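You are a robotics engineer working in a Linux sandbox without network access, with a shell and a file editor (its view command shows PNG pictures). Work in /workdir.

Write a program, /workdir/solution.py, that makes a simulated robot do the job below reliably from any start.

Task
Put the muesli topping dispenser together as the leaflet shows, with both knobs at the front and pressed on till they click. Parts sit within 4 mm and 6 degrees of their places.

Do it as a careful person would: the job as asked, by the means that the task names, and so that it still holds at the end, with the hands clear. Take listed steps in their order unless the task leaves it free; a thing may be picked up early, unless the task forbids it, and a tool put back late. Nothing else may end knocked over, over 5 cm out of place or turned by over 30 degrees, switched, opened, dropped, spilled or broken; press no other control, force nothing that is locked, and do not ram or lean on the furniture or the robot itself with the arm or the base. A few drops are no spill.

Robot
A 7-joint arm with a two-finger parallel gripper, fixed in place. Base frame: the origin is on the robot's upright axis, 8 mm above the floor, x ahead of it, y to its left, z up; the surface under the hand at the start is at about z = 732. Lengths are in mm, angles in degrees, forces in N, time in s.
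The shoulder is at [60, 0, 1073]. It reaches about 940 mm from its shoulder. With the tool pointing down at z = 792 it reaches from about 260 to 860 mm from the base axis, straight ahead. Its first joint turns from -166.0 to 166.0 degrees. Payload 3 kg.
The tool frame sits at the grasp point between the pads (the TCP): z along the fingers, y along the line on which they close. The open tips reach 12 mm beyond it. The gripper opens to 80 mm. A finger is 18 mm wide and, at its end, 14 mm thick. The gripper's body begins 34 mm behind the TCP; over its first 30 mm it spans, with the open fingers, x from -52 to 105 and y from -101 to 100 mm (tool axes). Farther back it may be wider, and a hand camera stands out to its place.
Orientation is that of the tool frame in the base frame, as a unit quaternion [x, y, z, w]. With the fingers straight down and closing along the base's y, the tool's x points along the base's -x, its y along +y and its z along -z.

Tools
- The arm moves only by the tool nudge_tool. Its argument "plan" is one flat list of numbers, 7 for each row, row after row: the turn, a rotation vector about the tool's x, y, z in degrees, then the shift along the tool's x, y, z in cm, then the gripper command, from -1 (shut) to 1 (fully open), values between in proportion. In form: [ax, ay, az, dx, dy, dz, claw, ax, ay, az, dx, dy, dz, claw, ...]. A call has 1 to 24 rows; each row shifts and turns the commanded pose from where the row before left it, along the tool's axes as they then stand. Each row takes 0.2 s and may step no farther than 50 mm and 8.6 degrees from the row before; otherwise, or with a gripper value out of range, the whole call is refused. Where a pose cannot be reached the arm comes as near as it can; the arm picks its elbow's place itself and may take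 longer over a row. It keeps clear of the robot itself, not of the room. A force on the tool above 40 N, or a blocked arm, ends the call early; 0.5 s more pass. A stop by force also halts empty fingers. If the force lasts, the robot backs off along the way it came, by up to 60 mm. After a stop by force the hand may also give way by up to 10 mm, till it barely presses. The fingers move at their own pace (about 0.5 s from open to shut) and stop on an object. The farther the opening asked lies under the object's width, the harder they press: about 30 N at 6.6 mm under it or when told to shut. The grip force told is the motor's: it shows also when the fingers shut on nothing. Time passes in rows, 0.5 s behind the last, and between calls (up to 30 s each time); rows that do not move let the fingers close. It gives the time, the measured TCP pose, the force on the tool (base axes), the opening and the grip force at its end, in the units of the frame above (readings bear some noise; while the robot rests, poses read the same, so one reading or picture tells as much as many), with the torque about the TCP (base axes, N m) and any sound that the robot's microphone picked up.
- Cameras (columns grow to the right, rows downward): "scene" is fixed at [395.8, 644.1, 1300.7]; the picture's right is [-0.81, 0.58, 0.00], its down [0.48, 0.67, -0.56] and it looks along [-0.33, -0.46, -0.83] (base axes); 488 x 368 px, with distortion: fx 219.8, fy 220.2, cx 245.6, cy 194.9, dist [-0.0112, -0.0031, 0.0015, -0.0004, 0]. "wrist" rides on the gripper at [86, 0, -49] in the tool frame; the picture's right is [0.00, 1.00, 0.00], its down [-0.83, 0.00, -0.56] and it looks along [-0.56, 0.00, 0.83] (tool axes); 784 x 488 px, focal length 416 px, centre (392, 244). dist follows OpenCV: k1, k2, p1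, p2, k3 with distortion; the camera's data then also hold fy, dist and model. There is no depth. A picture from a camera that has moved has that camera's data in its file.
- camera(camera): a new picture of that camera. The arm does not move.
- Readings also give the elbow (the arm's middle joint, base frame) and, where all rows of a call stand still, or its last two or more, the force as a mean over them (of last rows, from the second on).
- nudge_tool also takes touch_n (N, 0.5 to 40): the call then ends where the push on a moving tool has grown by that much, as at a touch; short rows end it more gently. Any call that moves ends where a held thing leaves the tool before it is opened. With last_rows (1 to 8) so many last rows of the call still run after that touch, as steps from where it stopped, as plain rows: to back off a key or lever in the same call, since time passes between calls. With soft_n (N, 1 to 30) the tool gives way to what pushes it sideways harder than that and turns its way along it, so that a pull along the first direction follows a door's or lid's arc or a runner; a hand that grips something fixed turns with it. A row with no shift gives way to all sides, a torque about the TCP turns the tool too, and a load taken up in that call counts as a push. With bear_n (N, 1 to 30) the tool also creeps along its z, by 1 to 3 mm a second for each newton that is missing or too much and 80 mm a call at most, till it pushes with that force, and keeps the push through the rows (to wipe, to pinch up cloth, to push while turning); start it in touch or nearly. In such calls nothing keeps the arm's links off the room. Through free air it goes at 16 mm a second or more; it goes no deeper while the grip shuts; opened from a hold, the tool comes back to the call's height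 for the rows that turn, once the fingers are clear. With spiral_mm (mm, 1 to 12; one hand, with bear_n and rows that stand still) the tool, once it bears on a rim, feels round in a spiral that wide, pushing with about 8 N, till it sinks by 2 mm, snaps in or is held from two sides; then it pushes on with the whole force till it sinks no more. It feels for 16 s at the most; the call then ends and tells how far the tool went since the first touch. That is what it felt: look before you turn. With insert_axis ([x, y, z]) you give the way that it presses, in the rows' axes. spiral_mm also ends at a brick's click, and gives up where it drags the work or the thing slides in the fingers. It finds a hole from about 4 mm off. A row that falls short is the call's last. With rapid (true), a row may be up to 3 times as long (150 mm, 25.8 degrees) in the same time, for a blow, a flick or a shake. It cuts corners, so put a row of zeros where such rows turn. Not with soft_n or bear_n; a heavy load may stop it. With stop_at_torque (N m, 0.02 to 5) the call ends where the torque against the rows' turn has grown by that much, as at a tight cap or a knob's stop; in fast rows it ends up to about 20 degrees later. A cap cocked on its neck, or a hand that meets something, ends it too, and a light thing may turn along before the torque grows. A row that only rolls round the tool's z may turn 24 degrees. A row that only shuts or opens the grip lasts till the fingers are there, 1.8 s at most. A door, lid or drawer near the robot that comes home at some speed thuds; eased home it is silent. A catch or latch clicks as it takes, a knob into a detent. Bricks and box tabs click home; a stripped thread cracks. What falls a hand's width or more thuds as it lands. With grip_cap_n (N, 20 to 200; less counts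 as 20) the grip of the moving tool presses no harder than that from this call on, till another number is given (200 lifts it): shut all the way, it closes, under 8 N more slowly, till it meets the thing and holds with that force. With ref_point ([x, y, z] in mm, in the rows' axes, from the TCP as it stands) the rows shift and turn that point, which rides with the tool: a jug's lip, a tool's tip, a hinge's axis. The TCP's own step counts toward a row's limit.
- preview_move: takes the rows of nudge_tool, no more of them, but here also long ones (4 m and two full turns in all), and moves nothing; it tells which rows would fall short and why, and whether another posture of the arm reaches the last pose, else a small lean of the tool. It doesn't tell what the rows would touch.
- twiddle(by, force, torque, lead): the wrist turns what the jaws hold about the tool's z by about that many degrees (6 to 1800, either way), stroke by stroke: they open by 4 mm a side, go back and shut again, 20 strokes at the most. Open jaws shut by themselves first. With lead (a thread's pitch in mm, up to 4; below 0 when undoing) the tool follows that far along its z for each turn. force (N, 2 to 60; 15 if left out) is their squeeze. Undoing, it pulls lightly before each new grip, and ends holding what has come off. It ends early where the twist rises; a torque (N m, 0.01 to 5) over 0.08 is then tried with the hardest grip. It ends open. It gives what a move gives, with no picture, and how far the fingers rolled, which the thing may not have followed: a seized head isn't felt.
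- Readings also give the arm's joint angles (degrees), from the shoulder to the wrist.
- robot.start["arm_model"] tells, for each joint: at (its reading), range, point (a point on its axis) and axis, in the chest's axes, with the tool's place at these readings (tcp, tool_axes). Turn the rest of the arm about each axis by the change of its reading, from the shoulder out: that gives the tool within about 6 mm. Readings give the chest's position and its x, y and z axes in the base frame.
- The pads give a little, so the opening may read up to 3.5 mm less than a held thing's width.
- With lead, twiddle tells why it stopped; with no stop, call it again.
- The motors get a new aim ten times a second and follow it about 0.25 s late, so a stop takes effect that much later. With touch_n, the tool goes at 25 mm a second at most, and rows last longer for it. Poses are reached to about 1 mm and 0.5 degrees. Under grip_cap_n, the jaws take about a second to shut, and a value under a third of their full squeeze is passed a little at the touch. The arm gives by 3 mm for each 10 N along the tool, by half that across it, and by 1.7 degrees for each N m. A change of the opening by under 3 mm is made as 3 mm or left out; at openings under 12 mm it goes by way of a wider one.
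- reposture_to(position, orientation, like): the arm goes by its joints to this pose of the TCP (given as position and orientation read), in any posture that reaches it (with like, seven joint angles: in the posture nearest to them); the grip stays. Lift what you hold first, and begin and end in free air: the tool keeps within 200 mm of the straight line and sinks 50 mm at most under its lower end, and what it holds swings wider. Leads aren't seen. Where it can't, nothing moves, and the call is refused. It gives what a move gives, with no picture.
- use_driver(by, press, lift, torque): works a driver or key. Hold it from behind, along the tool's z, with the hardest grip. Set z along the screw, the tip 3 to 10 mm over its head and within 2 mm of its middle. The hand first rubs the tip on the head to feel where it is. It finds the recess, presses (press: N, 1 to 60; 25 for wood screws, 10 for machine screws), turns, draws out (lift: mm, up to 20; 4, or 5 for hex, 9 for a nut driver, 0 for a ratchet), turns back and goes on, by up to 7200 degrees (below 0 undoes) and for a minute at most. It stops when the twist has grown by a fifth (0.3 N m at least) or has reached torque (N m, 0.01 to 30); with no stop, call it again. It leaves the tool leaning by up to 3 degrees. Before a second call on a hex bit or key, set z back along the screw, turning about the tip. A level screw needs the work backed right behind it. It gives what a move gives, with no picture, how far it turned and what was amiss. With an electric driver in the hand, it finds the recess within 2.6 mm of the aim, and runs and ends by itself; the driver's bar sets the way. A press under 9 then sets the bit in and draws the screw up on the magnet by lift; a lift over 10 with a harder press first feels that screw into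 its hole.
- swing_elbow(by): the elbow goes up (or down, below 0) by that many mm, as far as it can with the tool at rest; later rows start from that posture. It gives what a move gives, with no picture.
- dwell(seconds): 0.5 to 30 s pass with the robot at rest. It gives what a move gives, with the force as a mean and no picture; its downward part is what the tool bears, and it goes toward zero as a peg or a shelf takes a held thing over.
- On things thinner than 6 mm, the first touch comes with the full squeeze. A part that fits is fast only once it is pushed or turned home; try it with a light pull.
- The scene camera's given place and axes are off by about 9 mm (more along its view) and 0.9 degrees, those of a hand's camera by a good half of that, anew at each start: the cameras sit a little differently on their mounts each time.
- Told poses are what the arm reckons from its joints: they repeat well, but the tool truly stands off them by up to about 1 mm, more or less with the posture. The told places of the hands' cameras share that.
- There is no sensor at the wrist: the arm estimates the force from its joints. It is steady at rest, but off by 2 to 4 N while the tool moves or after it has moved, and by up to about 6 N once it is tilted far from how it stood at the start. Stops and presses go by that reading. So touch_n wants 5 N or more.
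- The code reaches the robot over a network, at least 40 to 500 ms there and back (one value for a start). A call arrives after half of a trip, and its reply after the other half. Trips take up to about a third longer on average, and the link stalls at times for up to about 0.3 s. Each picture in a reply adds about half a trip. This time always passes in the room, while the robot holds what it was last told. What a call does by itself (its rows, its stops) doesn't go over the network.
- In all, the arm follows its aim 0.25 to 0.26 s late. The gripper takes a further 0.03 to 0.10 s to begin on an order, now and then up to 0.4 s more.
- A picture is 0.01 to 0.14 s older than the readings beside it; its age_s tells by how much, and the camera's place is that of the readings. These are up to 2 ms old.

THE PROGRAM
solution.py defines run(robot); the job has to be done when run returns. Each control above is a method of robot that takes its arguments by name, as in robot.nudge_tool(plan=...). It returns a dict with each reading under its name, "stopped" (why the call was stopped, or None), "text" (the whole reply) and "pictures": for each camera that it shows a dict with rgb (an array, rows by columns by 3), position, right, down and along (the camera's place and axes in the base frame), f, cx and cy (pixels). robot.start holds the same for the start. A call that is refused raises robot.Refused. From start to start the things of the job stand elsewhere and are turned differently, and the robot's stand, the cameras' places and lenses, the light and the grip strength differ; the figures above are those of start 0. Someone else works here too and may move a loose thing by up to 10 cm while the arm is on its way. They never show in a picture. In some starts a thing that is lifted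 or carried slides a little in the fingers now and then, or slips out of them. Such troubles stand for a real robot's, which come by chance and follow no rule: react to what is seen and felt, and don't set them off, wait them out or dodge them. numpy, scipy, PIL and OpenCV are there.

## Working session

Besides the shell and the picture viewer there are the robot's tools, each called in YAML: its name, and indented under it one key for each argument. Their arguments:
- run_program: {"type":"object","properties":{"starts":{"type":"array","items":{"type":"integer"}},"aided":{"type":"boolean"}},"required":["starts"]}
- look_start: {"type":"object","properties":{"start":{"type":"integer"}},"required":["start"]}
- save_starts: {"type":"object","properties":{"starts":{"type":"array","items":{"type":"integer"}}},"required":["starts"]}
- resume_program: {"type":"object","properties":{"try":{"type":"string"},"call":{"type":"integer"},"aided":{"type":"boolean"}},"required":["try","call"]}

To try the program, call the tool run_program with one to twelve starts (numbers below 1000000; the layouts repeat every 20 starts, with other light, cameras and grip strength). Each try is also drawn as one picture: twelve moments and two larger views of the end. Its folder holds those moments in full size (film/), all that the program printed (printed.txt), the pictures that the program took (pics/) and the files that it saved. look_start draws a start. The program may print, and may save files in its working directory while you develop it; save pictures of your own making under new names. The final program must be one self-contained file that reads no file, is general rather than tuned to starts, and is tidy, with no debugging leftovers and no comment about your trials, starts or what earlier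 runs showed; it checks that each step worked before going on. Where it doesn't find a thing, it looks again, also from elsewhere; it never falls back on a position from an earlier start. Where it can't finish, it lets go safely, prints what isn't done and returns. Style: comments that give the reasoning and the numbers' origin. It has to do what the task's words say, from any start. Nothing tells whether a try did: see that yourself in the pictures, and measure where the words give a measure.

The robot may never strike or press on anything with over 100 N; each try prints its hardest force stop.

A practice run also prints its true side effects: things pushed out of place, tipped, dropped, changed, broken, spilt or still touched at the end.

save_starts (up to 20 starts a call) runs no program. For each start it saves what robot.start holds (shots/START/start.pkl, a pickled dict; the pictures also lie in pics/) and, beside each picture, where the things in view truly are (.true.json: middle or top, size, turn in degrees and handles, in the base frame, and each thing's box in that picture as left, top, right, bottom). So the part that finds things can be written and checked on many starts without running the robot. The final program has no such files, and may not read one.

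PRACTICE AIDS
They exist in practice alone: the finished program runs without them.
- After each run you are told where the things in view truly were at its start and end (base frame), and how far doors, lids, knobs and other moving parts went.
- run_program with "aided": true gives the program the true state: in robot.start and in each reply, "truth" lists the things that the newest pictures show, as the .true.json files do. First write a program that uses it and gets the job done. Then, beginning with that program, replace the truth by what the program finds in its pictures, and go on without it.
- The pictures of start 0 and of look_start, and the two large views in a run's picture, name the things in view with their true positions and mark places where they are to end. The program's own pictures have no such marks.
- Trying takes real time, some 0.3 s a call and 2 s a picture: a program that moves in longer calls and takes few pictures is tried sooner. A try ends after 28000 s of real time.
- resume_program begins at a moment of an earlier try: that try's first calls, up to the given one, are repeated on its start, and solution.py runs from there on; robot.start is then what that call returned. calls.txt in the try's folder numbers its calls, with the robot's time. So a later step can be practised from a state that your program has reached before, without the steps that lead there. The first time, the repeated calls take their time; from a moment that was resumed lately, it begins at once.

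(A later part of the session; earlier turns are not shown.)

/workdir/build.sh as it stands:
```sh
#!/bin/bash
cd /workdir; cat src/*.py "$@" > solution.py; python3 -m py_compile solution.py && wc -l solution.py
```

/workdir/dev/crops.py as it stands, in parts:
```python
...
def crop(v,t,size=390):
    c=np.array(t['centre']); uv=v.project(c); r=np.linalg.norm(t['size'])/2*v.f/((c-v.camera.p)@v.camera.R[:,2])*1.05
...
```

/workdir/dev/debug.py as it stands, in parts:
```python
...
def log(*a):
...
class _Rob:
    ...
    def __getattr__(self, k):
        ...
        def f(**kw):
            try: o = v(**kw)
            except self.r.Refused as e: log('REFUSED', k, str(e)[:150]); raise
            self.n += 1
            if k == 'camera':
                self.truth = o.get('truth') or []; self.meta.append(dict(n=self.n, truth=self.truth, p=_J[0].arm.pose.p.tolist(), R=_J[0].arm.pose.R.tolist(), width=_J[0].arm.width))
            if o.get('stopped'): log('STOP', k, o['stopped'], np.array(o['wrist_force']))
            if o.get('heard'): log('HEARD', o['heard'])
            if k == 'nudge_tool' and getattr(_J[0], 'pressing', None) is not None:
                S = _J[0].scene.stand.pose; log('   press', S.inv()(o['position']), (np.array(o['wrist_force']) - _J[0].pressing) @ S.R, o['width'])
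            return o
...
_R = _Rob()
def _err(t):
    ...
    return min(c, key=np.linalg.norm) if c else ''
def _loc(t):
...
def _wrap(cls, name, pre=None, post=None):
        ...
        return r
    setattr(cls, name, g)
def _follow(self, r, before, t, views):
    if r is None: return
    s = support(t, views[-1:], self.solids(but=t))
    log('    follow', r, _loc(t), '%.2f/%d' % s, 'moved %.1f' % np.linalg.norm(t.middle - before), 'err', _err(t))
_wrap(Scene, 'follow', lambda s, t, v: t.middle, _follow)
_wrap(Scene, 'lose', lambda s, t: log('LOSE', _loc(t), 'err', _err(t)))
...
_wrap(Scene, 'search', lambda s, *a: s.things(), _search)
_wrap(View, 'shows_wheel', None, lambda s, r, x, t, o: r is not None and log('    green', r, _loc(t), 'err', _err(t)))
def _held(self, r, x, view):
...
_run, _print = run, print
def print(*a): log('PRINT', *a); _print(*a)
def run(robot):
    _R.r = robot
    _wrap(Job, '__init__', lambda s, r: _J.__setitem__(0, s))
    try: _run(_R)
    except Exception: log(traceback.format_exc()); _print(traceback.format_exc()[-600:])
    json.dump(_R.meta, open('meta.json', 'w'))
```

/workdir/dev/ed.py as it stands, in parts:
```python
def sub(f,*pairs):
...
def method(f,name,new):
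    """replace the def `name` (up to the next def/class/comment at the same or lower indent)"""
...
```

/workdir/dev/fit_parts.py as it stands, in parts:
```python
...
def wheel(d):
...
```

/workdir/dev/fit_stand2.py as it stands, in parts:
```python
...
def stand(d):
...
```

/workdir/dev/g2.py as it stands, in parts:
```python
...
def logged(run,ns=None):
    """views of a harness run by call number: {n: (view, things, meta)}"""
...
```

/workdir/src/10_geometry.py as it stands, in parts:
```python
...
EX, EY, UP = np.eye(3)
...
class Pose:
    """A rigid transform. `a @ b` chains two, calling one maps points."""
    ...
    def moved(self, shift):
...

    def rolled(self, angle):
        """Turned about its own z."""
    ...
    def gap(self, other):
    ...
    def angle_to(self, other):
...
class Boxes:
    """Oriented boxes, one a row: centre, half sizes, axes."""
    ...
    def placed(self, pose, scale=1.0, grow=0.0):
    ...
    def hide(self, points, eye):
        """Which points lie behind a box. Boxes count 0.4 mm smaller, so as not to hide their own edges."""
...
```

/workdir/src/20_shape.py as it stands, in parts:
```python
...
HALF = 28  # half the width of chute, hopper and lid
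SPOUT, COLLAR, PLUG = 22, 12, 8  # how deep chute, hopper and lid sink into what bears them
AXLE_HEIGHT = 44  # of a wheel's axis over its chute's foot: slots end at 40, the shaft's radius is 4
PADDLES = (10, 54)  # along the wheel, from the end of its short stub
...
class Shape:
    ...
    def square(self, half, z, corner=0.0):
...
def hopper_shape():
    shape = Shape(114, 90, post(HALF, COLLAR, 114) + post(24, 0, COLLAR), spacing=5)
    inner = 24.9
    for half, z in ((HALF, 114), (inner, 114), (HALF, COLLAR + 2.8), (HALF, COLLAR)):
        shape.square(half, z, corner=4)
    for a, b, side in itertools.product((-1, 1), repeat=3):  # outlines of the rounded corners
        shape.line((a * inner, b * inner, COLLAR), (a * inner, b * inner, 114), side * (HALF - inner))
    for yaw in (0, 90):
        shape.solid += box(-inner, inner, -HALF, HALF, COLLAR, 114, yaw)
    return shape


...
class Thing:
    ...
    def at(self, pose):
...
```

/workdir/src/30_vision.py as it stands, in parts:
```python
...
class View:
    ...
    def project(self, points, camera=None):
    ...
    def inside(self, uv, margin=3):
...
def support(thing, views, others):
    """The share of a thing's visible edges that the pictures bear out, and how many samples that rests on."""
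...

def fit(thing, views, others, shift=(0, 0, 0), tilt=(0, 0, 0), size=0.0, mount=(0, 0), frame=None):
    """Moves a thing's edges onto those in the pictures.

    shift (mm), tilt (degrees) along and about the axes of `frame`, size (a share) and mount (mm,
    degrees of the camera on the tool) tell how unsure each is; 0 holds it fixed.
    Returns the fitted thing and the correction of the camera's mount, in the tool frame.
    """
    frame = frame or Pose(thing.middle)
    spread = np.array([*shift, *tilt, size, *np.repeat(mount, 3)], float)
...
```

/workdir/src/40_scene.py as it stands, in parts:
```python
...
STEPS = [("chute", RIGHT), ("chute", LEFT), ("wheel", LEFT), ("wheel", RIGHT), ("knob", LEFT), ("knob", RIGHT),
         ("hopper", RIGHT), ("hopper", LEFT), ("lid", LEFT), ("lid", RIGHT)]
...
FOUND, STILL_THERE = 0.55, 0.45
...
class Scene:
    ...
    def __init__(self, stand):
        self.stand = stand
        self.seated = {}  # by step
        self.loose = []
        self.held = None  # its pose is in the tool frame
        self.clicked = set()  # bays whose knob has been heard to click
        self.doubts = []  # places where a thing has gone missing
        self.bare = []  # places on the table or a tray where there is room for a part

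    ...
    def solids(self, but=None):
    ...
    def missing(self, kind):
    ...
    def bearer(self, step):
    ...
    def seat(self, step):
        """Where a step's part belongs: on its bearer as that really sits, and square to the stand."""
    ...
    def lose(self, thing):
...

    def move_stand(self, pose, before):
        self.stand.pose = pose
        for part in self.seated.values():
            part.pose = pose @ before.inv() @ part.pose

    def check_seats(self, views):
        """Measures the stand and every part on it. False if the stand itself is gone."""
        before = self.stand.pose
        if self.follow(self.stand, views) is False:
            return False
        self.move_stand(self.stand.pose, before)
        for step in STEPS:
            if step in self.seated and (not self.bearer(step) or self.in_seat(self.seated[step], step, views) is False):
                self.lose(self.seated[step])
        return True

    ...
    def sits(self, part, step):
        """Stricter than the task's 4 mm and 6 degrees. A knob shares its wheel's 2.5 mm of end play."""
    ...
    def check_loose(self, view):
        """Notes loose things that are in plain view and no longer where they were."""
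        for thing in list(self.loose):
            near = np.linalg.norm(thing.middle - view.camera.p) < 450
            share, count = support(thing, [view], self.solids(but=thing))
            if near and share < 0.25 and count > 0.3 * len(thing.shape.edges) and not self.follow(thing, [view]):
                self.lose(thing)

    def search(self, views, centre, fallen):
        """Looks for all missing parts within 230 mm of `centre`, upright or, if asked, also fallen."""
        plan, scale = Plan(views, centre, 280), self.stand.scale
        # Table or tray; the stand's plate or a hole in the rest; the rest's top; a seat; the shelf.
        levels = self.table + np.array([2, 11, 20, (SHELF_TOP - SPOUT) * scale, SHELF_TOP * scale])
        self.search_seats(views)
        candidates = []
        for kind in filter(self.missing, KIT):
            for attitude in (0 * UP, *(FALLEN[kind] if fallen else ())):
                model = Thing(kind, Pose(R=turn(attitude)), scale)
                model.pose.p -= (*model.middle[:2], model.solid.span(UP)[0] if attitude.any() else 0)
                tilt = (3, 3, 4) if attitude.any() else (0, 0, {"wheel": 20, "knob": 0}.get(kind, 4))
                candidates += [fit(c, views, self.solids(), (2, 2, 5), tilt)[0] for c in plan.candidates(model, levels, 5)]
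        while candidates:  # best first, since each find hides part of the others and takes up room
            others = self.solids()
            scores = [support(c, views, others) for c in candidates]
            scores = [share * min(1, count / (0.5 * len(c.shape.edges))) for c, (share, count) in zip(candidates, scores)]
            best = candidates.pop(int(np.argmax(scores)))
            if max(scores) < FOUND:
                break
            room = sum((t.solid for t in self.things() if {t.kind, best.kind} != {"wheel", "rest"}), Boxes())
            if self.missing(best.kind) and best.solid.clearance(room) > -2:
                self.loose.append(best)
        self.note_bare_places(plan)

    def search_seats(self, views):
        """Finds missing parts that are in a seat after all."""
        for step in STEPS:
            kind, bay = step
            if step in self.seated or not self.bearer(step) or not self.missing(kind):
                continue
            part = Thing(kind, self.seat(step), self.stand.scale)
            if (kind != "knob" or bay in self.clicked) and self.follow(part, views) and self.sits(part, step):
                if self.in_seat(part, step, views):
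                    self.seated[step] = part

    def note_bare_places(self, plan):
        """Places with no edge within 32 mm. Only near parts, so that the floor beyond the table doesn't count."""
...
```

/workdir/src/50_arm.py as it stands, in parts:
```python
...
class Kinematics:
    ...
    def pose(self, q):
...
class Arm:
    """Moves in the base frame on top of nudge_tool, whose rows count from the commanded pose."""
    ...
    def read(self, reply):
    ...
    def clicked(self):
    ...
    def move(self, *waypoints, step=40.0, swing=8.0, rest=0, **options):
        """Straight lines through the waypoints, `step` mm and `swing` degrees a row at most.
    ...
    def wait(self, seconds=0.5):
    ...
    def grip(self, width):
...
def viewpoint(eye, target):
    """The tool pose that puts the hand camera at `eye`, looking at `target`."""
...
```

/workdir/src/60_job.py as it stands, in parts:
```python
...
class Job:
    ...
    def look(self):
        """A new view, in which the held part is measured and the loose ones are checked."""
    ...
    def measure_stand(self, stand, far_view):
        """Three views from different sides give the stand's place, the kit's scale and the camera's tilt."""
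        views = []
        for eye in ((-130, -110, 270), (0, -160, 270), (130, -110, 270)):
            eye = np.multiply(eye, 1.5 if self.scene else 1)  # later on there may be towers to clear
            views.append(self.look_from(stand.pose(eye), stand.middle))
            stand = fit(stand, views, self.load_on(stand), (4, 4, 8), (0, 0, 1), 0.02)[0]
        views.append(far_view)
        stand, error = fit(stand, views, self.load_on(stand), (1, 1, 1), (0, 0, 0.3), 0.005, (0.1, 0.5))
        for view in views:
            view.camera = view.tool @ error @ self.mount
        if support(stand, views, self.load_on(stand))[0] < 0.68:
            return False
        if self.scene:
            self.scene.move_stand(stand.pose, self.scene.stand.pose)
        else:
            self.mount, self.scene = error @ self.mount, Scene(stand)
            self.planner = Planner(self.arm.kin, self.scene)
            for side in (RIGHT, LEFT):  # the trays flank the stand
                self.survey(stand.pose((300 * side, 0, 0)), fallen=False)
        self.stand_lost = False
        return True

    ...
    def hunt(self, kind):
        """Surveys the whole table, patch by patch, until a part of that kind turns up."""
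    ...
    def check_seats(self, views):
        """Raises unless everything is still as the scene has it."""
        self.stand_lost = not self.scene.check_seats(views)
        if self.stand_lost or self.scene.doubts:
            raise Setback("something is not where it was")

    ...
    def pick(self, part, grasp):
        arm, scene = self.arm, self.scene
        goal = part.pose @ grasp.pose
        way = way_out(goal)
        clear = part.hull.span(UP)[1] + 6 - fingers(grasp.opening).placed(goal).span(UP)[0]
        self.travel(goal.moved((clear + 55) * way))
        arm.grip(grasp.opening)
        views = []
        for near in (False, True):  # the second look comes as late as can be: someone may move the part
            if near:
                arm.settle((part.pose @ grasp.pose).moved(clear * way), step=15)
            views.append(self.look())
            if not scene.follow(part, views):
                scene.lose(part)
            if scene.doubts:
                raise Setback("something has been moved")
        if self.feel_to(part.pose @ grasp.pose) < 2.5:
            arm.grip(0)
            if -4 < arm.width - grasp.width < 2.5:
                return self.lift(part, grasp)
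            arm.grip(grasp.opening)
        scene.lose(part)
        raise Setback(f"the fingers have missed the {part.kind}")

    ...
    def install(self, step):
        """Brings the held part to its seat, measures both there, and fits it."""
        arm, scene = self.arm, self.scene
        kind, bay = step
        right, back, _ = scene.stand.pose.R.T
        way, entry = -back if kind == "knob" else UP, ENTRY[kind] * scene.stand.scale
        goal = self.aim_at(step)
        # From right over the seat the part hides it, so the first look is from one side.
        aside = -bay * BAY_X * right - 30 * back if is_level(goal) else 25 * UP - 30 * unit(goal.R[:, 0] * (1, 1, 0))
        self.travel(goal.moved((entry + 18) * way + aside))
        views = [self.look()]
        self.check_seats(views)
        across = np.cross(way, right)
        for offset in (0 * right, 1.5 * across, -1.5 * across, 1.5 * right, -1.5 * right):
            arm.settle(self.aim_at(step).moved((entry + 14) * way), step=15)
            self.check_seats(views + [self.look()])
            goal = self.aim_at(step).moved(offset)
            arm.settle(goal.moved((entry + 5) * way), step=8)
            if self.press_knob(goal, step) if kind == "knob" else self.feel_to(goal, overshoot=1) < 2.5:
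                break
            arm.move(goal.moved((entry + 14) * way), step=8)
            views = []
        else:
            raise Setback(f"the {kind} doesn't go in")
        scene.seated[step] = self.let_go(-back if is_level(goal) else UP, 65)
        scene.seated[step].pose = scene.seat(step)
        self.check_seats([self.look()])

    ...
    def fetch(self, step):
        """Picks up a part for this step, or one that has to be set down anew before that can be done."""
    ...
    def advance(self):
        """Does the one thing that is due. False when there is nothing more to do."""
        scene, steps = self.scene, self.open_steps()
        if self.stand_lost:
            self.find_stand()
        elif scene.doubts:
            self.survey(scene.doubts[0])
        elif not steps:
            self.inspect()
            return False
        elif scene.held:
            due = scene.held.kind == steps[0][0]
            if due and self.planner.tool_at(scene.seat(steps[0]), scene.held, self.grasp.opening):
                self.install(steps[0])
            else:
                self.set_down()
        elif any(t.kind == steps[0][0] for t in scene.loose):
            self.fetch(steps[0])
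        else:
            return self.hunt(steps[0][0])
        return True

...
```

```bash
cd /workdir && for r in 34 4 0; do echo == $r; grep -E "feel|INSTALL|PRINT|LOSE|PICK|SETD|found|HEARD" runs/018_start$r/log.txt | awk '$1>20 && $1<440' | grep -v "found loose.* t0 " | cut -c1-100 | awk '/feel/{printf " [%s]", $4; next} /INSTALL/{printf " INST%s", $1; next} {printf "\n%s", $0}'; echo; done
```

```text
== 34

 44 PICK chute@[-282.   -59.7   40.7] t0 y153 cost 0.0 [ 0.   0.  66.4] tilt 0 wy -20 [1.07] INST55 [-0.09]
 71 PICK chute@[-372.2  -68.    40.4] t0 y83 cost 1.3 [-18.1   0.   67.4] tilt 0 wy -7 [0.12] INST82 [0.33]
 96 PICK wheel@[220.3 -75.8  45.2] t0 y42 cost 0.0 [ 0.   0.  76.5] tilt 0 wy -22 [-0.07] INST107 [0.30]
130 PICK wheel@[217.4 -21.6  50.5] t0 y17 cost 0.0 [ 0.   0.  76.5] tilt 0 wy 12 [0.04] INST148 [0.87]
169 PICK knob@[ 211.4 -119.9   14.6] t0 y0 cost 0.0 [ 0.   0.  17.1] tilt 0 wy -3 [0.39] INST187 [1.07]
213 HEARD snap
220 PICK knob@[ 322.9 -122.4   15.4] t0 y0 cost 0.0 [ 0.   0.  17.1] tilt 0 wy 9 [-0.13] INST238 [0.78]
266 HEARD snap
273 PICK hopper@[-268.1   45.5   61.7] t0 y70 cost 0.0 [  0.    0.  102.7] tilt 0 wy -7 [0.68] INST291 [3.26] [13.11] [3.68] [4.21] [3.83]
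327 PRINT Looking again: the hopper doesn't go in. INST328 [3.44]
341 LOSE chute@[51.8  6.1 91.7] t0 y-41 err [ 0.1  0.4 -0.3]
341 LOSE chute@[-52.8   5.8  92.6] t0 y-41 err [0.  0.8 0.6]
341 LOSE wheel@[-52.7  -2.2 100.9] t90 y-41 err [0.7 1.7 0.9]
341 LOSE wheel@[ 51.8  -2.2 100.6] t90 y-41 err [-0.4  0.1  0.6]
341 LOSE knob@[-53.  -40.7  99.4] t90 y-41 err [-0.8  0.9 -0.6]
341 LOSE knob@[ 51.  -40.   99.4] t91 y-42 err [-0.8  0.1 -0.6]
341 PRINT Looking again: something is not where it was.
354   found SEATED chute@[-52.5   5.8  92.1] t0 y-41 0.78/158 err [ 0.5 -0.4  1.2]
354   found SEATED wheel@[-52.6  -2.3 100.2] t90 y-41 0.40/96 err [1.1 0.5 1.4]
354   found SEATED knob@[-52.1 -40.9 100.3] t90 y-41 0.67/152 err [ 0.3 -1.   1.4]
366   found SEATED chute@[52.2  5.7 92.5] t0 y-41 0.77/304 err [ 0.1 -0.7  1.4]
366   found SEATED wheel@[ 52.4  -2.4 100.5] t90 y-41 0.48/165 err [-0.1 -0.9  1.5]
366   found SEATED knob@[ 51.3 -40.  100.5] t91 y-41 0.61/260 err [-0.4 -0.7  1.5] INST366
370 LOSE chute@[51.6  5.6 94.1] t0 y-41 err [-0.1  0.2  0.5]
370 LOSE wheel@[ 52.4  -2.4 100.4] t90 y-41 err [ 0.2 -0.3 -1.1]
370 LOSE knob@[ 51.3 -40.  100.5] t91 y-41 err [-0.3 -0.1 -1.1]
370 PRINT Looking again: something is not where it was.
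385 LOSE chute@[-52.6   6.   92.7] t0 y-41 err [0.8 0.2 0.9]
385 LOSE wheel@[-52.8  -2.5 101.9] t90 y-41 err [1.1 1.  2.1]
385 LOSE knob@[-52.8 -41.  100.4] t90 y-41 err [-0.1 -0.1  0.6]
397 SETDOWN [3.80]
418 PICK chute@[-52.2   6.2  92.2] t0 y139 cost 0.0 [ 0.   0.  66.4] tilt 0 wy -12 [-0.17] INST431
438 PRINT Looking again: the arm falls short of its goal. INST439
== 4

 44 PICK chute@[-343.7  -84.7   40.3] t0 y144 cost 1.7 [ 0.   0.  69.7] tilt 20 wy -28 [0.85] INST55 [-0.11]
 71 PICK hopper@[-339.2  -12.9   60.8] t0 y42 cost 0.0 [  0.    0.  100.1] tilt 0 wy -36 [-0.05]
 84 SETDOWN [3.86]
105 PICK hopper@[-235.2   49.1   60.5] t0 y53 cost 0.0 [  0.    0.  100.1] tilt 0 wy -14 [-0.28]
116 SETDOWN [3.93]
137 PICK chute@[-248.   -44.6   40. ] t0 y128 cost 1.3 [ 0.   0.  64.8] tilt 20 wy -34 [0.62] INST150 [0.16]
164 PICK wheel@[243.5 -16.2  49.7] t0 y22 cost 0.0 [ 0.   0.  74.6] tilt 0 wy 27 [0.23] INST177 [0.28]
197 PICK wheel@[344.9  -8.9  49.9] t0 y22 cost 0.0 [ 0.   0.  74.6] tilt 0 wy -26 [-0.01] INST214 [-0.29]
234 PICK knob@[ 246.6 -112.    15.7] t0 y15 cost 0.0 [ 0.   0.  16.7] tilt 0 wy -7 [0.21] INST251 [0.47]
277 HEARD snap
284 PICK knob@[359.6 -98.8  15.5] t0 y15 cost 0.0 [ 0.   0.  16.7] tilt 0 wy 2 [0.09] INST301 [0.50]
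327 HEARD snap
334 PICK hopper@[-242.6 -139.1   60.7] t0 y76 cost 0.0 [  0.    0.  100.1] tilt 0 wy 0 [0.27] INST351 [3.51] [4.05] [3.51] [3.62] [3.46]
387 PRINT Looking again: the hopper doesn't go in. INST388
392 LOSE knob@[ 49.9 -38.7  95.1] t91 y-43 err [ 0.4  0.3 -2.7]
392 PRINT Looking again: something is not where it was.
405 SETDOWN [4.02]
== 0

 42 PICK chute@[-241.9  -53.4   38.5] t0 y15 cost 0.0 [ 0.   0.  63.5] tilt 0 wy 20 [0.66] INST55 [-0.46]
 69 PICK chute@[-339.7  -50.7   38.6] t0 y36 cost 1.3 [-17.3   0.   64.5] tilt 0 wy -57 [1.40] INST80 [-0.41]
 94 PICK wheel@[261.2 -20.2  49.9] t0 y27 cost 0.0 [ 0.   0.  73.2] tilt 0 wy 23 [0.70] INST105 [1.22]
127 PICK wheel@[361.1 -16.2  48.4] t0 y26 cost 0.0 [ 0.   0.  73.2] tilt 0 wy -29 [0.24] INST145 [0.50]
165 PICK knob@[ 263.  -112.7   14.7] t0 y15 cost 0.0 [ 0.   0.  16.4] tilt 0 wy -15 [0.44] INST182 [1.56]
208 HEARD snap
215 PICK knob@[ 368.7 -105.2   15. ] t0 y0 cost 0.0 [ 0.   0.  16.4] tilt 0 wy 10 [-0.12] INST233 [1.09]
256 HEARD snap
263 PICK hopper@[-287.4   35.8   58.4] t0 y63 cost 0.0 [ 0.   0.  98.2] tilt 0 wy -20 [-0.29] INST280 [3.74] [4.03] [3.78] [3.80] [3.74]
316 PRINT Looking again: the hopper doesn't go in. INST317 [4.33] [5.63]
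336 LOSE chute@[49.3  8.  84.5] t1 y-36 err [ 1.   2.  -4.1]
336 LOSE wheel@[49.3 -2.  94.5] t90 y-37 err [-1.  -0.  -2.1]
336 LOSE knob@[ 50.4 -38.3  94.6] t91 y-36 err [-0.8 -0.8 -2. ]
336 PRINT Looking again: something is not where it was.
351 SETDOWN [2.85]
384 LOSE chute@[-49.6   5.4  86.9] t1 y-38 err [ 0.3  0.2 -2.1]
384 LOSE wheel@[-50.2  -1.3  94.1] t90 y-37 err [-0.1  2.1 -2.9]
384 LOSE knob@[-49.1 -39.2  96. ] t90 y-36 err [-0.9  0.2 -1. ]
384   found SEATED chute@[49.5  5.8 88.2] t0 y-36 0.77/458 err [ 0.   0.3 -0.7]
384   found SEATED chute@[-50.3   5.5  88.3] t0 y-36 0.77/457 err [-0.2  0.7 -0.6]
384   found SEATED wheel@[-50.7  -2.1  96. ] t90 y-37 0.45/212 err [-1.1  1.8 -1. ]
384   found SEATED wheel@[49.3 -1.9 95.9] t90 y-37 0.64/225 err [-0.7  0.3 -1. ]
384   found SEATED knob@[-49.2 -39.2  96.3] t90 y-36 0.67/324 err [-1.   0.2 -0.6]
384   found SEATED knob@[ 50.3 -37.3  95.7] t90 y-36 0.63/321 err [-0.   0.3 -1.2]
384 PICK hopper@[ 312.5 -144.8   58.2] t0 y23 cost 0.0 [ 0.   0.  98.2] tilt 0 wy -0 [0.26] INST395
402 LOSE chute@[50.3  5.8 87.7] t0 y-37 err [ 0.4  0.2 -2.3]
402 LOSE wheel@[49.9 -1.7 95.3] t90 y-37 err [-0.3  0.5 -2.6]
402 LOSE knob@[-50.4 -38.6  94.4] t90 y-38 err [-1.6  1.4 -3.5]
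402 LOSE knob@[ 50.9 -38.   95. ] t90 y-37 err [-0.2 -0.1 -3. ]
402 PRINT Looking again: something is not where it was.
417 LOSE chute@[-53.9   7.4  88.6] t1 y-39 err [-0.7  3.  -0.1]
417 LOSE wheel@[-54.5   0.8  95.9] t90 y-37 err [-1.1  5.1 -0.8]
417   found loose knob@[-50.5 -39.4  96.3] t90 y-36 0.69/268 err [-0.8 -0.3 -0.4]
429 SETDOWN [3.96]
```

```bash
cd /workdir && cat > /tmp/r.py <<'E'


def run(robot):
    arm = Arm.__new__(Arm); arm.robot = robot; arm.sounds = []; arm.claw = -1; arm.read(robot.start); arm.wait(); arm.aim = arm.pose
    f0 = arm.force
    for i in range(5):
        arm.move(arm.aim.moved(-0.7 * UP), rest=3); print(arm.pose.p.round(1), (arm.force - f0).round(1))
    arm.move(arm.aim.moved(2 * UP), rest=3)
    arm.grip(72); arm.move(arm.aim.moved(70 * UP), step=10, rest=3)
    S = Pose((392, 498, 744)).rolled(-41)
    g = viewpoint(S((120, -190, 270)), S((50, 0, 110)))
    arm.move(g.moved(100 * UP), g, rest=4)
    for t in robot.camera(camera="wrist")["truth"]:
        if abs(t["centre"][0] - 430) < 30: print(t["name"], t["centre"], t["size"], t["foot_top_z"], t["tilt"])
E
./build.sh /tmp/r.py
```

```text
1501 solution.py
```

resume_program:
  try: "018_start34"
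  call: 300
  aided: true

```text
start 34: the program ran to its end; ended at 441 s after 11 calls; force stops 0; side effects: none; picture: runs/019_start34/film.png
truly, at the start (base frame, mm): cream chute middle [66.0, 691.0, 784.0], turned 83.0 degrees; green paddle wheel middle [542.0, 340.0, 794.0], turned -42.0 degrees; clear hopper middle [133.0, 766.0, 805.0], turned -73.0 degrees; hopper lid middle [606.0, 415.0, 763.0], turned -42.0 degrees; cream chute middle [139.0, 638.0, 784.0], turned -27.0 degrees; green paddle wheel middle [508.0, 296.0, 788.0], turned 42.0 degrees; clear hopper middle [218.0, 709.0, 805.0], turned 71.0 degrees; hopper lid middle [688.0, 340.0, 763.0], turned -42.0 degrees; black knob middle [474.0, 269.0, 759.0], turned 138.0 degrees; black knob middle [556.0, 194.0, 759.0], turned 138.0 degrees; dispenser stand middle [392.0, 498.0, 783.0], turned -41.0 degrees; wheel rest middle [581.0, 305.0, 756.0], turned -42.0 degrees; wheel tray middle [581.0, 305.0, 750.0], turned -42.0 degrees; topping dispenser leaflet middle [592.0, 706.0, 875.0], turned -43.0 degrees
truly, at the end (base frame, mm): cream chute middle [356.0, 537.0, 836.0], turned 139.0 degrees; green paddle wheel middle [430.0, 463.0, 844.0], turned 139.0 degrees; clear hopper middle [133.0, 767.0, 805.0], turned -73.0 degrees; hopper lid middle [606.0, 415.0, 763.0], turned -42.0 degrees; cream chute middle [435.0, 469.0, 836.0], turned -41.0 degrees; green paddle wheel middle [350.0, 530.0, 844.0], turned -41.0 degrees; clear hopper middle [435.0, 470.0, 921.0], turned 49.0 degrees; hopper lid middle [688.0, 340.0, 763.0], turned -42.0 degrees; black knob middle [326.0, 502.0, 844.0], turned -41.0 degrees; black knob middle [405.0, 435.0, 844.0], turned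 -41.0 degrees; dispenser stand middle [392.0, 499.0, 783.0], turned -41.0 degrees; wheel rest middle [581.0, 305.0, 756.0], turned -42.0 degrees; wheel tray middle [581.0, 305.0, 750.0], turned -42.0 degrees; topping dispenser leaflet middle [592.0, 706.0, 875.0], turned -43.0 degrees
[434.9 469.3 966.7] [-0.2  0.1 -0.3]
[434.9 469.3 966.7] [-0.2 -0.1  2.3]
[434.9 469.3 966.7] [-0.6 -0.5  4.3]
[434.9 469.3 966.7] [-0.8 -1.3  6.2]
[434.9 469.3 966.7] [-0.9 -1.3  6.1]
green paddle wheel [430.0, 463.0, 844.0] [35.0, 32.0, 81.0] [826.0, 863.0] 90
cream chute [435.0, 469.0, 836.0] [56.0, 56.0, 72.0] [800.0, 873.0] 0
clear hopper [435.0, 470.0, 921.0] [56.0, 56.0, 115.0] [863.0, 978.0] 0
black knob [405.0, 435.0, 844.0] [30.0, 30.0, 22.0] [826.0, 863.0] 90
```

```bash
cd /workdir && cat > /tmp/p.py <<'E'
exec(open('/workdir/dev/g2.py').read())
# strength of the hopper's level square edges against height
tot={}
items=[]
for run,ns in (('018_start34',range(273,290)),('018_start4',range(334,350)),('018_start0',range(263,279))):
    for n,(v,th,m) in logged(run,list(ns)+list(range(30,45))).items():
        for h in [t for t in th if t.kind=='hopper']:
            o=sum([t.solid for t in th if t is not h],Boxes())
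            if support(h,[v],o)[1]<60: continue
            for z in np.arange(6,18,1.):
                s=copy.copy(h.shape); s.edges=np.zeros((0,7)); s.square(HALF,z,4); t=h.at(h.pose); t.shape=s
                a,c=support(t,[v],o); tot.setdefault(z,[]).append((a*(c+2),c))
print({float(z):round(float(np.sum(x,0)[0]/np.sum(x,0)[1]),2) for z,x in tot.items()})
im=Image.open(sorted(glob.glob('runs/019_start34/pics/*wrist.png'))[-1]).crop((250,90,530,400)).resize((840,930),Image.BICUBIC); im.save('/tmp/a.png')
E
python3 /tmp/p.py
```

```text
{6.0: 0.53, 7.0: 0.63, 8.0: 0.78, 9.0: 0.88, 10.0: 0.84, 11.0: 0.71, 12.0: 0.66, 13.0: 0.69, 14.0: 0.85, 15.0: 0.9, 16.0: 0.79, 17.0: 0.58}
```

View /tmp/a.png

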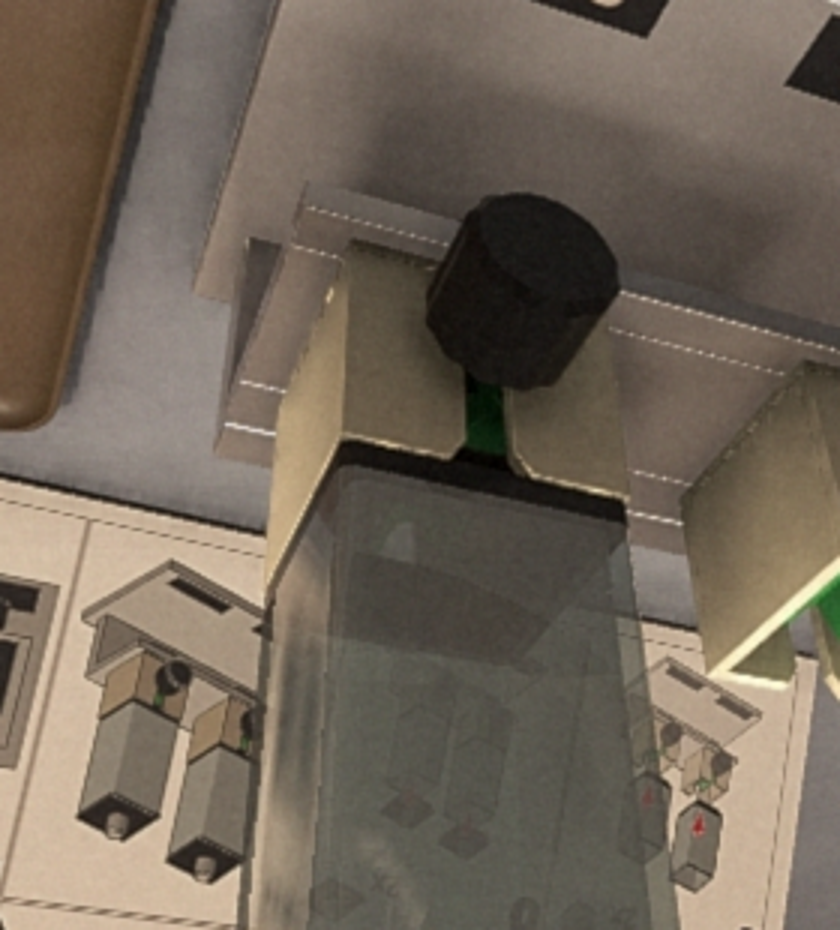

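```bash
cd /workdir && python3 - <<'E'
exec(open('dev/ed.py').read())
sub('20','SPOUT, COLLAR, PLUG = 22, 12, 8','SPOUT, COLLAR, PLUG = 22, 9, 8','(HALF, COLLAR + 2.8), (HALF, COLLAR)):','(HALF, 14.8), (HALF, COLLAR)):  # rim and dark flange')
sub('40','''        self.stand = stand
''','''        self.stand = stand
        self.anchor = stand.pose  # each new measurement starts from here, so that errors don't add up
''')
method('40','follow','''
    def follow(self, thing, views, older=()):
        """Updates a thing's pose. True if the views show it, False if it is gone, None if it is hidden.

        Older views only add depth. A single view can be matched in several ways, so a move of
        more than a millimetre or so counts only where it fits clearly better.
        """
        others, frame = self.solids(but=thing), Pose(thing.middle, thing.pose.R)
        if support(thing, views, others)[1] < 0.15 * len(thing.shape.edges):
            return None
        rise, roll = {"wheel": (0.5, 15), "knob": (1.5, 0), "stand": (0.3, 0.3)}.get(thing.kind, (0.3, 1))
        best = fit(thing, [*older, *views], others, (0.7, 0.7, rise), (0, 0, roll), frame=frame)[0]
        share = support(best, views, others)[0]
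        if share < 0.7:
            rise, lean = (0.3, 0) if thing is self.stand else (3, 1.5)
            moved = fit(thing, [*older, *views], others, (3, 3, rise), (lean, lean, 2 * roll), frame=frame)[0]
            if support(moved, views, others)[0] > share + 0.12:
                best, share = moved, support(moved, views, others)[0]
        if share >= STILL_THERE:
            thing.pose = best.pose
        return share >= STILL_THERE
''')
method('40','move_stand','''
    def move_stand(self, pose):
        """Puts the stand there, with all its parts in their seats."""
        self.stand.pose = pose
        for step in STEPS:
            if step in self.seated and self.bearer(step):
                self.seated[step].pose = self.seat(step)
''')
method('40','check_seats','''
    def check_seats(self, views, older=()):
        """Measures the stand and every part on it. False if the stand itself is gone."""
        self.move_stand(self.anchor)
        if self.follow(self.stand, views, older) is False:
            return False
        self.move_stand(self.stand.pose)
        if self.stand.pose.gap(self.anchor) > 2.5 or self.stand.pose.angle_to(self.anchor) > 1.5:
            self.anchor = self.stand.pose
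        gone = [step for step in STEPS if step in self.seated and self.bearer(step)
                and self.in_seat(self.seated[step], step, views, older) is False]
        for step in STEPS:
            if step in gone or step in self.seated and not self.bearer(step):
                self.lose(self.seated[step])
        return True
''')
method('40','in_seat','''
    def in_seat(self, part, step, views, older=()):
        """Measures a part at its seat. True if it sits there, False if not, None if the seat is hidden."""
        part.pose = self.seat(step)
        if part.kind == "wheel":  # the slots fix its place better than the few edges that show
            return shows_wheel(part, views, self.solids(but=part))
        return self.follow(part, views, older) and self.sits(part, step)
''')
method('30','shows_wheel','')
sub('30','''def fit(thing''','''def shows_wheel(wheel, views, others):
    """Whether the pictures are green where the wheel's paddles should be; None if those are hidden."""
    grid = itertools.product((-8, 0, 8), (-8, 0, 8), np.linspace(PADDLES[0] + 5, PADDLES[1] - 5, 6))
    points, green = wheel.pose(np.array(list(grid)) * wheel.scale), []
    for view in views:
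        uv = view.project(points)
        hidden = (others.placed(Pose(), grow=1.5) + view.blockers).hide(points, view.camera.p)
        u, v = np.rint(uv[view.inside(uv) & ~hidden]).astype(int).T
        green.extend(view.green[v, u])
    return bool(np.mean(green) > 0.4) if len(green) >= 8 else None


def fit(thing''')
sub('40','''                self.loose.append(best)
        self.note_bare_places(plan)
''','''                self.add(best)
                self.search_seats(views)
        self.note_bare_places(plan)

    def vacancies(self):
        """Empty seats that a missing part may be in. A knob counts as fitted only if it has clicked."""
        for kind, bay in STEPS:
            if (kind, bay) not in self.seated and self.bearer((kind, bay)) and self.missing(kind):
                if kind != "knob" or bay in self.clicked:
                    yield kind, bay

    def add(self, part):
        for step in self.vacancies():
            if step[0] == part.kind and self.sits(part, step):
                self.seated[step] = part.at(self.seat(step))
                return
        self.loose.append(part)
''','''and not self.follow(thing, [view]):
                self.lose(thing)''','''and not self.follow(thing, [view]):
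                self.lose(thing)''')
method('40','search_seats','''
    def search_seats(self, views):
        """Finds missing parts that are in a seat after all."""
        for step in self.vacancies():
            part = Thing(step[0], self.seat(step), self.stand.scale)
            if self.in_seat(part, step, views):
                self.seated[step] = part
''')
sub('60','''            self.scene.move_stand(stand.pose, self.scene.stand.pose)
''','''            self.scene.anchor = stand.pose
            self.scene.move_stand(stand.pose)
''','''    def check_seats(self, views):''','''    def check_seats(self, views, older=()):''','not self.scene.check_seats(views)','not self.scene.check_seats(views, older)',
'if not scene.follow(part, views):','if not scene.follow(part, views[-1:], views[:-1]):',
'self.check_seats(views + [self.look()])','self.check_seats([self.look()], views)',
'''        elif any(t.kind == steps[0][0] for t in scene.loose):
            self.fetch(steps[0])
        else:
            return self.hunt(steps[0][0])
        return True''','''        elif not (scene.missing(steps[0][0]) and self.hunt(steps[0][0])):
            if not any(t.kind == steps[0][0] for t in scene.loose):
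                return False
            self.fetch(steps[0])
        return True''')
sub('dev/debug.py','''def _follow(self, r, before, t, views):''','''def _follow(self, r, before, t, views, older=()):''','support(t, views[-1:], self.solids(but=t))','support(t, views, self.solids(but=t))','lambda s, t, v: t.middle','lambda s, t, *v: t.middle',
'''_wrap(View, 'shows_wheel', None, lambda s, r, x, t, o: r is not None and log('    green', r, _loc(t), 'err', _err(t)))''','''_sw = shows_wheel
def shows_wheel(t, v, o):
    r = _sw(t, v, o)
    if r is False: log('    green', r, _loc(t), 'err', _err(t))
    return r''',
'''def print(*a): log('PRINT', *a); _print(*a)''','''_N = [0]
def print(*a):
    log('PRINT', *a); _print(_R.n, str(a[0]).replace('Looking again: ', '')[:60]); _N[0] += 1
    if _N[0] > _MOST: raise KeyboardInterrupt
_MOST = 4''','''            self.n += 1
''','''            self.n += 1
            if self.n > 800: raise KeyboardInterrupt
''','''    except Exception: log(''','''    except KeyboardInterrupt: _print('CUT')
    except Exception: log(''')
E
./build.sh dev/debug.py
cat > dev/brief.sh <<'E'
#!/bin/bash
# brief.sh RUN [from to]
for d in /workdir/runs/$1; do echo "== $(basename $d)"; grep -E "feel|INSTALL|PRINT|LOSE|PICK|SETD|found|HEARD|SURVEY|STOP|REFUSED|Error|False|missing" $d/log.txt | awk -v a=${2:-45} -v b=${3:-9999} '$1>=a && $1<=b' | cut -c1-110 | awk '/feel/{printf " [%s]", $4; next} /INSTALL/{printf " I%s", $1; next} /HEARD/{printf " %s", $3; next} /STOP.*as much as/{printf " touch"; next} /PICK/{split($3,k,"@"); match($0,/cost [0-9.]+/); printf " | %s %s%s", $1, k[1], substr($0,RSTART+4,RLENGTH-4); next} {printf "\n%s", $0}'; echo; done
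E
chmod +x dev/brief.sh
```

```text
1606 solution.py
```

run_program:
  starts: [34,1,2]
  aided: true

```text
start 34: the program ran to its end; ended at 701 s after 489 calls; force stops 0; side effects: none; picture: runs/020_start34/film.png
truly, at the start (base frame, mm): cream chute middle [66.0, 691.0, 784.0], turned 83.0 degrees; green paddle wheel middle [542.0, 340.0, 794.0], turned -42.0 degrees; clear hopper middle [133.0, 766.0, 805.0], turned -73.0 degrees; hopper lid middle [606.0, 415.0, 763.0], turned -42.0 degrees; cream chute middle [139.0, 638.0, 784.0], turned -27.0 degrees; green paddle wheel middle [508.0, 296.0, 788.0], turned 42.0 degrees; clear hopper middle [218.0, 709.0, 805.0], turned 71.0 degrees; hopper lid middle [688.0, 340.0, 763.0], turned -42.0 degrees; black knob middle [474.0, 269.0, 759.0], turned 138.0 degrees; black knob middle [556.0, 194.0, 759.0], turned 138.0 degrees; dispenser stand middle [392.0, 498.0, 783.0], turned -41.0 degrees; wheel rest middle [581.0, 305.0, 756.0], turned -42.0 degrees; wheel tray middle [581.0, 305.0, 750.0], turned -42.0 degrees; topping dispenser leaflet middle [592.0, 706.0, 875.0], turned -43.0 degrees
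truly, at the end (base frame, mm): cream chute middle [356.0, 537.0, 836.0], turned 139.0 degrees; green paddle wheel middle [430.0, 462.0, 844.0], turned 139.0 degrees; clear hopper middle [355.0, 537.0, 921.0], turned -131.0 degrees; hopper lid middle [354.0, 537.0, 985.0], turned -41.0 degrees; cream chute middle [435.0, 469.0, 836.0], turned -41.0 degrees; green paddle wheel middle [352.0, 532.0, 844.0], turned -41.0 degrees; clear hopper middle [435.0, 470.0, 921.0], turned 49.0 degrees; hopper lid middle [436.0, 471.0, 985.0], turned -41.0 degrees; black knob middle [328.0, 503.0, 844.0], turned -41.0 degrees; black knob middle [405.0, 434.0, 844.0], turned -41.0 degrees; dispenser stand middle [392.0, 499.0, 783.0], turned -41.0 degrees; topping dispenser leaflet middle [592.0, 706.0, 875.0], turned -43.0 degrees; chute tray middle [115.0, 687.0, 750.0], turned -35.0 degrees; wheel rest middle [581.0, 305.0, 756.0], turned -42.0 degrees; wheel tray middle [581.0, 305.0, 750.0], turned -42.0 degrees
323 something is not where it was.
450 something is not where it was.
463 there is no way to take the chute.
476 there is no way to take the chute.
489 there is no way to take the chute.
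CUT

start 1: the program ran to its end; ended at 614 s after 358 calls; force stops 0; side effects: md hopper1 is still touched; picture: runs/020_start1/film.png
truly, at the start (base frame, mm): cream chute middle [111.0, 594.0, 777.0], turned 23.0 degrees; green paddle wheel middle [522.0, 142.0, 781.0], turned -23.0 degrees; clear hopper middle [174.0, 660.0, 799.0], turned -41.0 degrees; hopper lid middle [592.0, 282.0, 755.0], turned -45.0 degrees; cream chute middle [165.0, 505.0, 777.0], turned 138.0 degrees; green paddle wheel middle [605.0, 141.0, 788.0], turned -45.0 degrees; clear hopper middle [220.0, 567.0, 799.0], turned -147.0 degrees; hopper lid middle [668.0, 204.0, 755.0], turned -45.0 degrees; black knob middle [464.0, 155.0, 751.0], turned 135.0 degrees; black knob middle [541.0, 78.0, 751.0], turned 135.0 degrees; chute tray middle [183.0, 578.0, 741.0], turned -41.0 degrees; dispenser stand middle [392.0, 389.0, 777.0], turned -47.0 degrees
truly, at the end (base frame, mm): cream chute middle [359.0, 433.0, 832.0], turned 133.0 degrees; clear hopper middle [359.0, 434.0, 920.0], turned -47.0 degrees; hopper lid middle [592.0, 282.0, 755.0], turned -45.0 degrees; cream chute middle [433.0, 354.0, 832.0], turned 133.0 degrees; clear hopper middle [432.0, 355.0, 920.0], turned -137.0 degrees; hopper lid middle [668.0, 204.0, 755.0], turned -45.0 degrees; black knob middle [324.0, 401.0, 840.0], turned -47.0 degrees; black knob middle [400.0, 323.0, 841.0], turned -47.0 degrees; wheel rest middle [566.0, 180.0, 748.0], turned -45.0 degrees; wheel tray middle [566.0, 180.0, 741.0], turned -45.0 degrees; dispenser stand middle [392.0, 390.0, 777.0], turned -47.0 degrees; topping dispenser leaflet middle [620.0, 634.0, 864.0], turned -44.0 degrees
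324 stopped in row 5: the arm was blocked; the commanded pose is
333 stopped in row 4: the arm was blocked; the commanded pose is
342 stopped in row 5: the arm was blocked (forearm on something 
351 stopped in row 5: the arm was blocked (forearm on something 
358 stopped in row 5: the arm was blocked; the commanded pose is
CUT

start 2: the program ran to its end; ended at 667 s after 389 calls; force stops 0; side effects: none; picture: runs/020_start2/film.png
truly, at the start (base frame, mm): cream chute middle [77.0, 725.0, 785.0], turned -86.0 degrees; green paddle wheel middle [623.0, 379.0, 796.0], turned -45.0 degrees; clear hopper middle [159.0, 775.0, 806.0], turned -56.0 degrees; hopper lid middle [686.0, 446.0, 765.0], turned -45.0 degrees; cream chute middle [187.0, 660.0, 785.0], turned 157.0 degrees; green paddle wheel middle [696.0, 307.0, 796.0], turned -45.0 degrees; clear hopper middle [248.0, 737.0, 806.0], turned -33.0 degrees; hopper lid middle [763.0, 371.0, 765.0], turned -45.0 degrees; black knob middle [557.0, 315.0, 761.0], turned 135.0 degrees; black knob middle [633.0, 240.0, 761.0], turned 135.0 degrees
truly, at the end (base frame, mm): cream chute middle [374.0, 584.0, 836.0], turned -36.0 degrees; green paddle wheel middle [370.0, 577.0, 844.0], turned 144.0 degrees; clear hopper middle [373.0, 584.0, 919.0], turned -126.0 degrees; hopper lid middle [374.0, 583.0, 982.0], turned -36.0 degrees; cream chute middle [457.0, 524.0, 836.0], turned 144.0 degrees; green paddle wheel middle [452.0, 517.0, 844.0], turned 145.0 degrees; clear hopper middle [457.0, 525.0, 919.0], turned -35.0 degrees; hopper lid middle [457.0, 526.0, 982.0], turned -35.0 degrees; black knob middle [348.0, 548.0, 844.0], turned -36.0 degrees; black knob middle [431.0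, 487.0, 844.0], turned -35.0 degrees; dispenser stand middle [412.0, 550.0, 784.0], turned -36.0 degrees
389 The dispenser is assembled and both knobs have clicked.
```

```bash
cd /workdir; dev/brief.sh '020*'
```

```text
== 020_start1
 [-0.46] I53 [-0.20] | 67 chute 1.3 [0.70] I80 [-0.24] | 94 wheel 0.0 [-0.41] I105 [-0.31] | 126 wheel 0.0 [0.46] I144 [-0.19] | 164 knob 0.0 [0.15] I181 [0.95] snap | 213 knob 0.0 [-0.43] I231 [0.85] snap | 262 hopper 0.0 [0.16] I279 [0.21] | 293 hopper 0.0 [0.65] I304 [0.16] | 318 lid 0.0
324 STOP nudge_tool stopped in row 5: the arm was blocked; the commanded pose is now the measured one [-1.4 -0
324 PRINT Looking again: stopped in row 5: the arm was blocked; the commanded pose is now the measured one. | 325 lid 0.0
333 STOP nudge_tool stopped in row 4: the arm was blocked; the commanded pose is now the measured one [-1.3  0
333 PRINT Looking again: stopped in row 4: the arm was blocked; the commanded pose is now the measured one. | 334 lid 0.0
342 STOP nudge_tool stopped in row 5: the arm was blocked (forearm on something outside); the commanded pose i
342 PRINT Looking again: stopped in row 5: the arm was blocked (forearm on something outside); the commanded p | 343 lid 0.0
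351 STOP nudge_tool stopped in row 5: the arm was blocked (forearm on something outside); the commanded pose i
351 PRINT Looking again: stopped in row 5: the arm was blocked (forearm on something outside); the commanded p | 352 lid 0.0
358 STOP nudge_tool stopped in row 5: the arm was blocked; the commanded pose is now the measured one [-1.   0
358 PRINT Looking again: stopped in row 5: the arm was blocked; the commanded pose is now the measured one.
== 020_start2
 [-0.18] I55 [-0.46] | 71 chute 1.0 [0.10] I82 [-0.24] | 96 wheel 0.0 [0.02] I107 [-0.13] | 128 wheel 0.0 [-0.03] I146 [-0.18] | 167 knob 0.0 [-0.03] I185 [2.03] snap | 220 knob 0.0 [0.11] I238 [1.11] snap | 268 hopper 0.0 [-0.25] I286 [0.06] | 300 hopper 0.0 [0.29] I311 [0.30] | 327 lid 0.0 [1.08] I338 [0.72] | 352 lid 0.0 [-0.53] I365 [0.82]
389 PRINT The dispenser is assembled and both knobs have clicked.
== 020_start34
 [-0.03] I55 [-0.11] | 69 chute 1.3 [-0.50] I82 [0.22] | 96 wheel 0.0 [-0.38] I109 [0.45] | 130 wheel 0.0 [0.24] I148 [0.01] | 169 knob 0.0 [-0.04] I187 [0.80] snap | 222 knob 0.0 [-0.47] I240 [1.27] snap | 274 hopper 0.0 [-0.28] I292 [0.28] | 306 hopper 0.0 [0.07] I317
323 LOSE knob@[ 47.9 -39.5  98.4] t92 y-40 err [-2.6  2.6 -1.9]
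323 PRINT Looking again: something is not where it was.
324 SURVEY [ 47.9 -39.5  98.4]
336   missing {'knob': 1} bare 149
336 SETDOWN touch [4.47]
345 SURVEY [-419.4 -169.    62. ]
357   found loose hopper@[-419.9 -169.    61.8] t0 y8 0.75/450 err [ 0.9 -0.3  0.5]
357   missing {'knob': 1} bare 251
357 SURVEY [0. 0. 0.]
371   found SEATED knob@[ 52.5 -40.5 100.2] t90 y-41 0.65/320 err [ 0.6 -1.  -0.3]
371   missing {} bare 307 | 371 hopper 0.0 [0.28] I382 [-0.06] | 396 lid 0.0 [0.82] I407 [0.31] | 421 lid 0.0 [-0.30] I434 [0.92]
450     follow False chute@[-52.4   5.   92.7] t0 y-41 0.36/74 moved 0.0 err [-0.3 -1.1  0.5]
450 LOSE chute@[-52.4   5.   92.7] t0 y-41 err [-0.3 -1.1  0.5]
450 LOSE wheel@[-52.4  -3.  100.8] t90 y-41 err [-1.6 -2.2  0.5]
450 LOSE knob@[-52.4 -40.3 100.8] t90 y-41 err [-2.  -1.4  0.5]
450 LOSE hopper@[-53.9   5.7 177.5] t0 y-41 err [0.  0.3 0.2]
450 LOSE lid@[-53.5   4.6 242.8] t0 y-41 err [ 0.6 -0.8  1.5]
450 PRINT Looking again: something is not where it was.
451 SURVEY [-52.4   5.   92.7]
463     follow False chute@[-52.4   5.   92.7] t0 y-41 0.35/529 moved 0.0 err [ 0.2 -1.1  0.5]
463     follow False chute@[-52.4   5.   92.7] t0 y-41 0.35/529 moved 0.0 err [ 0.2 -1.1  0.5]
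463     follow False chute@[-52.4   5.   92.7] t0 y-41 0.37/496 moved 0.0 err [ 0.2 -1.1  0.5]
463   found loose lid@[-205.6 -177.8    6.7] t140 y-36 0.70/56 err [-233.1  -39.9 -234.5]
463   found loose knob@[-52. -38. 100.] t90 y-41 0.66/315 err [ 0.5 -0.1 -0.2]
463   found loose chute@[-53.    5.7 114.9] t179 y139 0.57/252 err [ 0.2 -0.3 22.7]
463   missing {'wheel': 1, 'hopper': 1} bare 506
463 LOSE chute@[-53.    5.7 114.9] t179 y139 err [ 0.2 -0.3 22.7]
463 PRINT Looking again: there is no way to take the chute.
464 SURVEY [-53.    5.7 114.9]
476     follow False chute@[-52.4   5.   92.7] t0 y-41 0.39/495 moved 0.0 err [ 0.1 -0.9  0.4]
476   found loose chute@[-52.6   6.2 116.3] t178 y139 0.55/264 err [ 0.7  0.1 24. ]
476   missing {'wheel': 1, 'hopper': 1} bare 698
476 LOSE chute@[-52.6   6.2 116.3] t178 y139 err [ 0.7  0.1 24. ]
476 PRINT Looking again: there is no way to take the chute.
477 SURVEY [-52.6   6.2 116.3]
489     follow False chute@[-52.4   5.   92.7] t0 y-41 0.39/494 moved 0.0 err [ 0.2 -1.1  0.5]
489   found loose chute@[-53.    5.7 114.8] t179 y139 0.60/250 err [ 0.2 -0.3 22.6]
489   missing {'wheel': 1, 'hopper': 1} bare 891
489 LOSE chute@[-53.    5.7 114.8] t179 y139 err [ 0.2 -0.3 22.6]
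489 PRINT Looking again: there is no way to take the chute.
```

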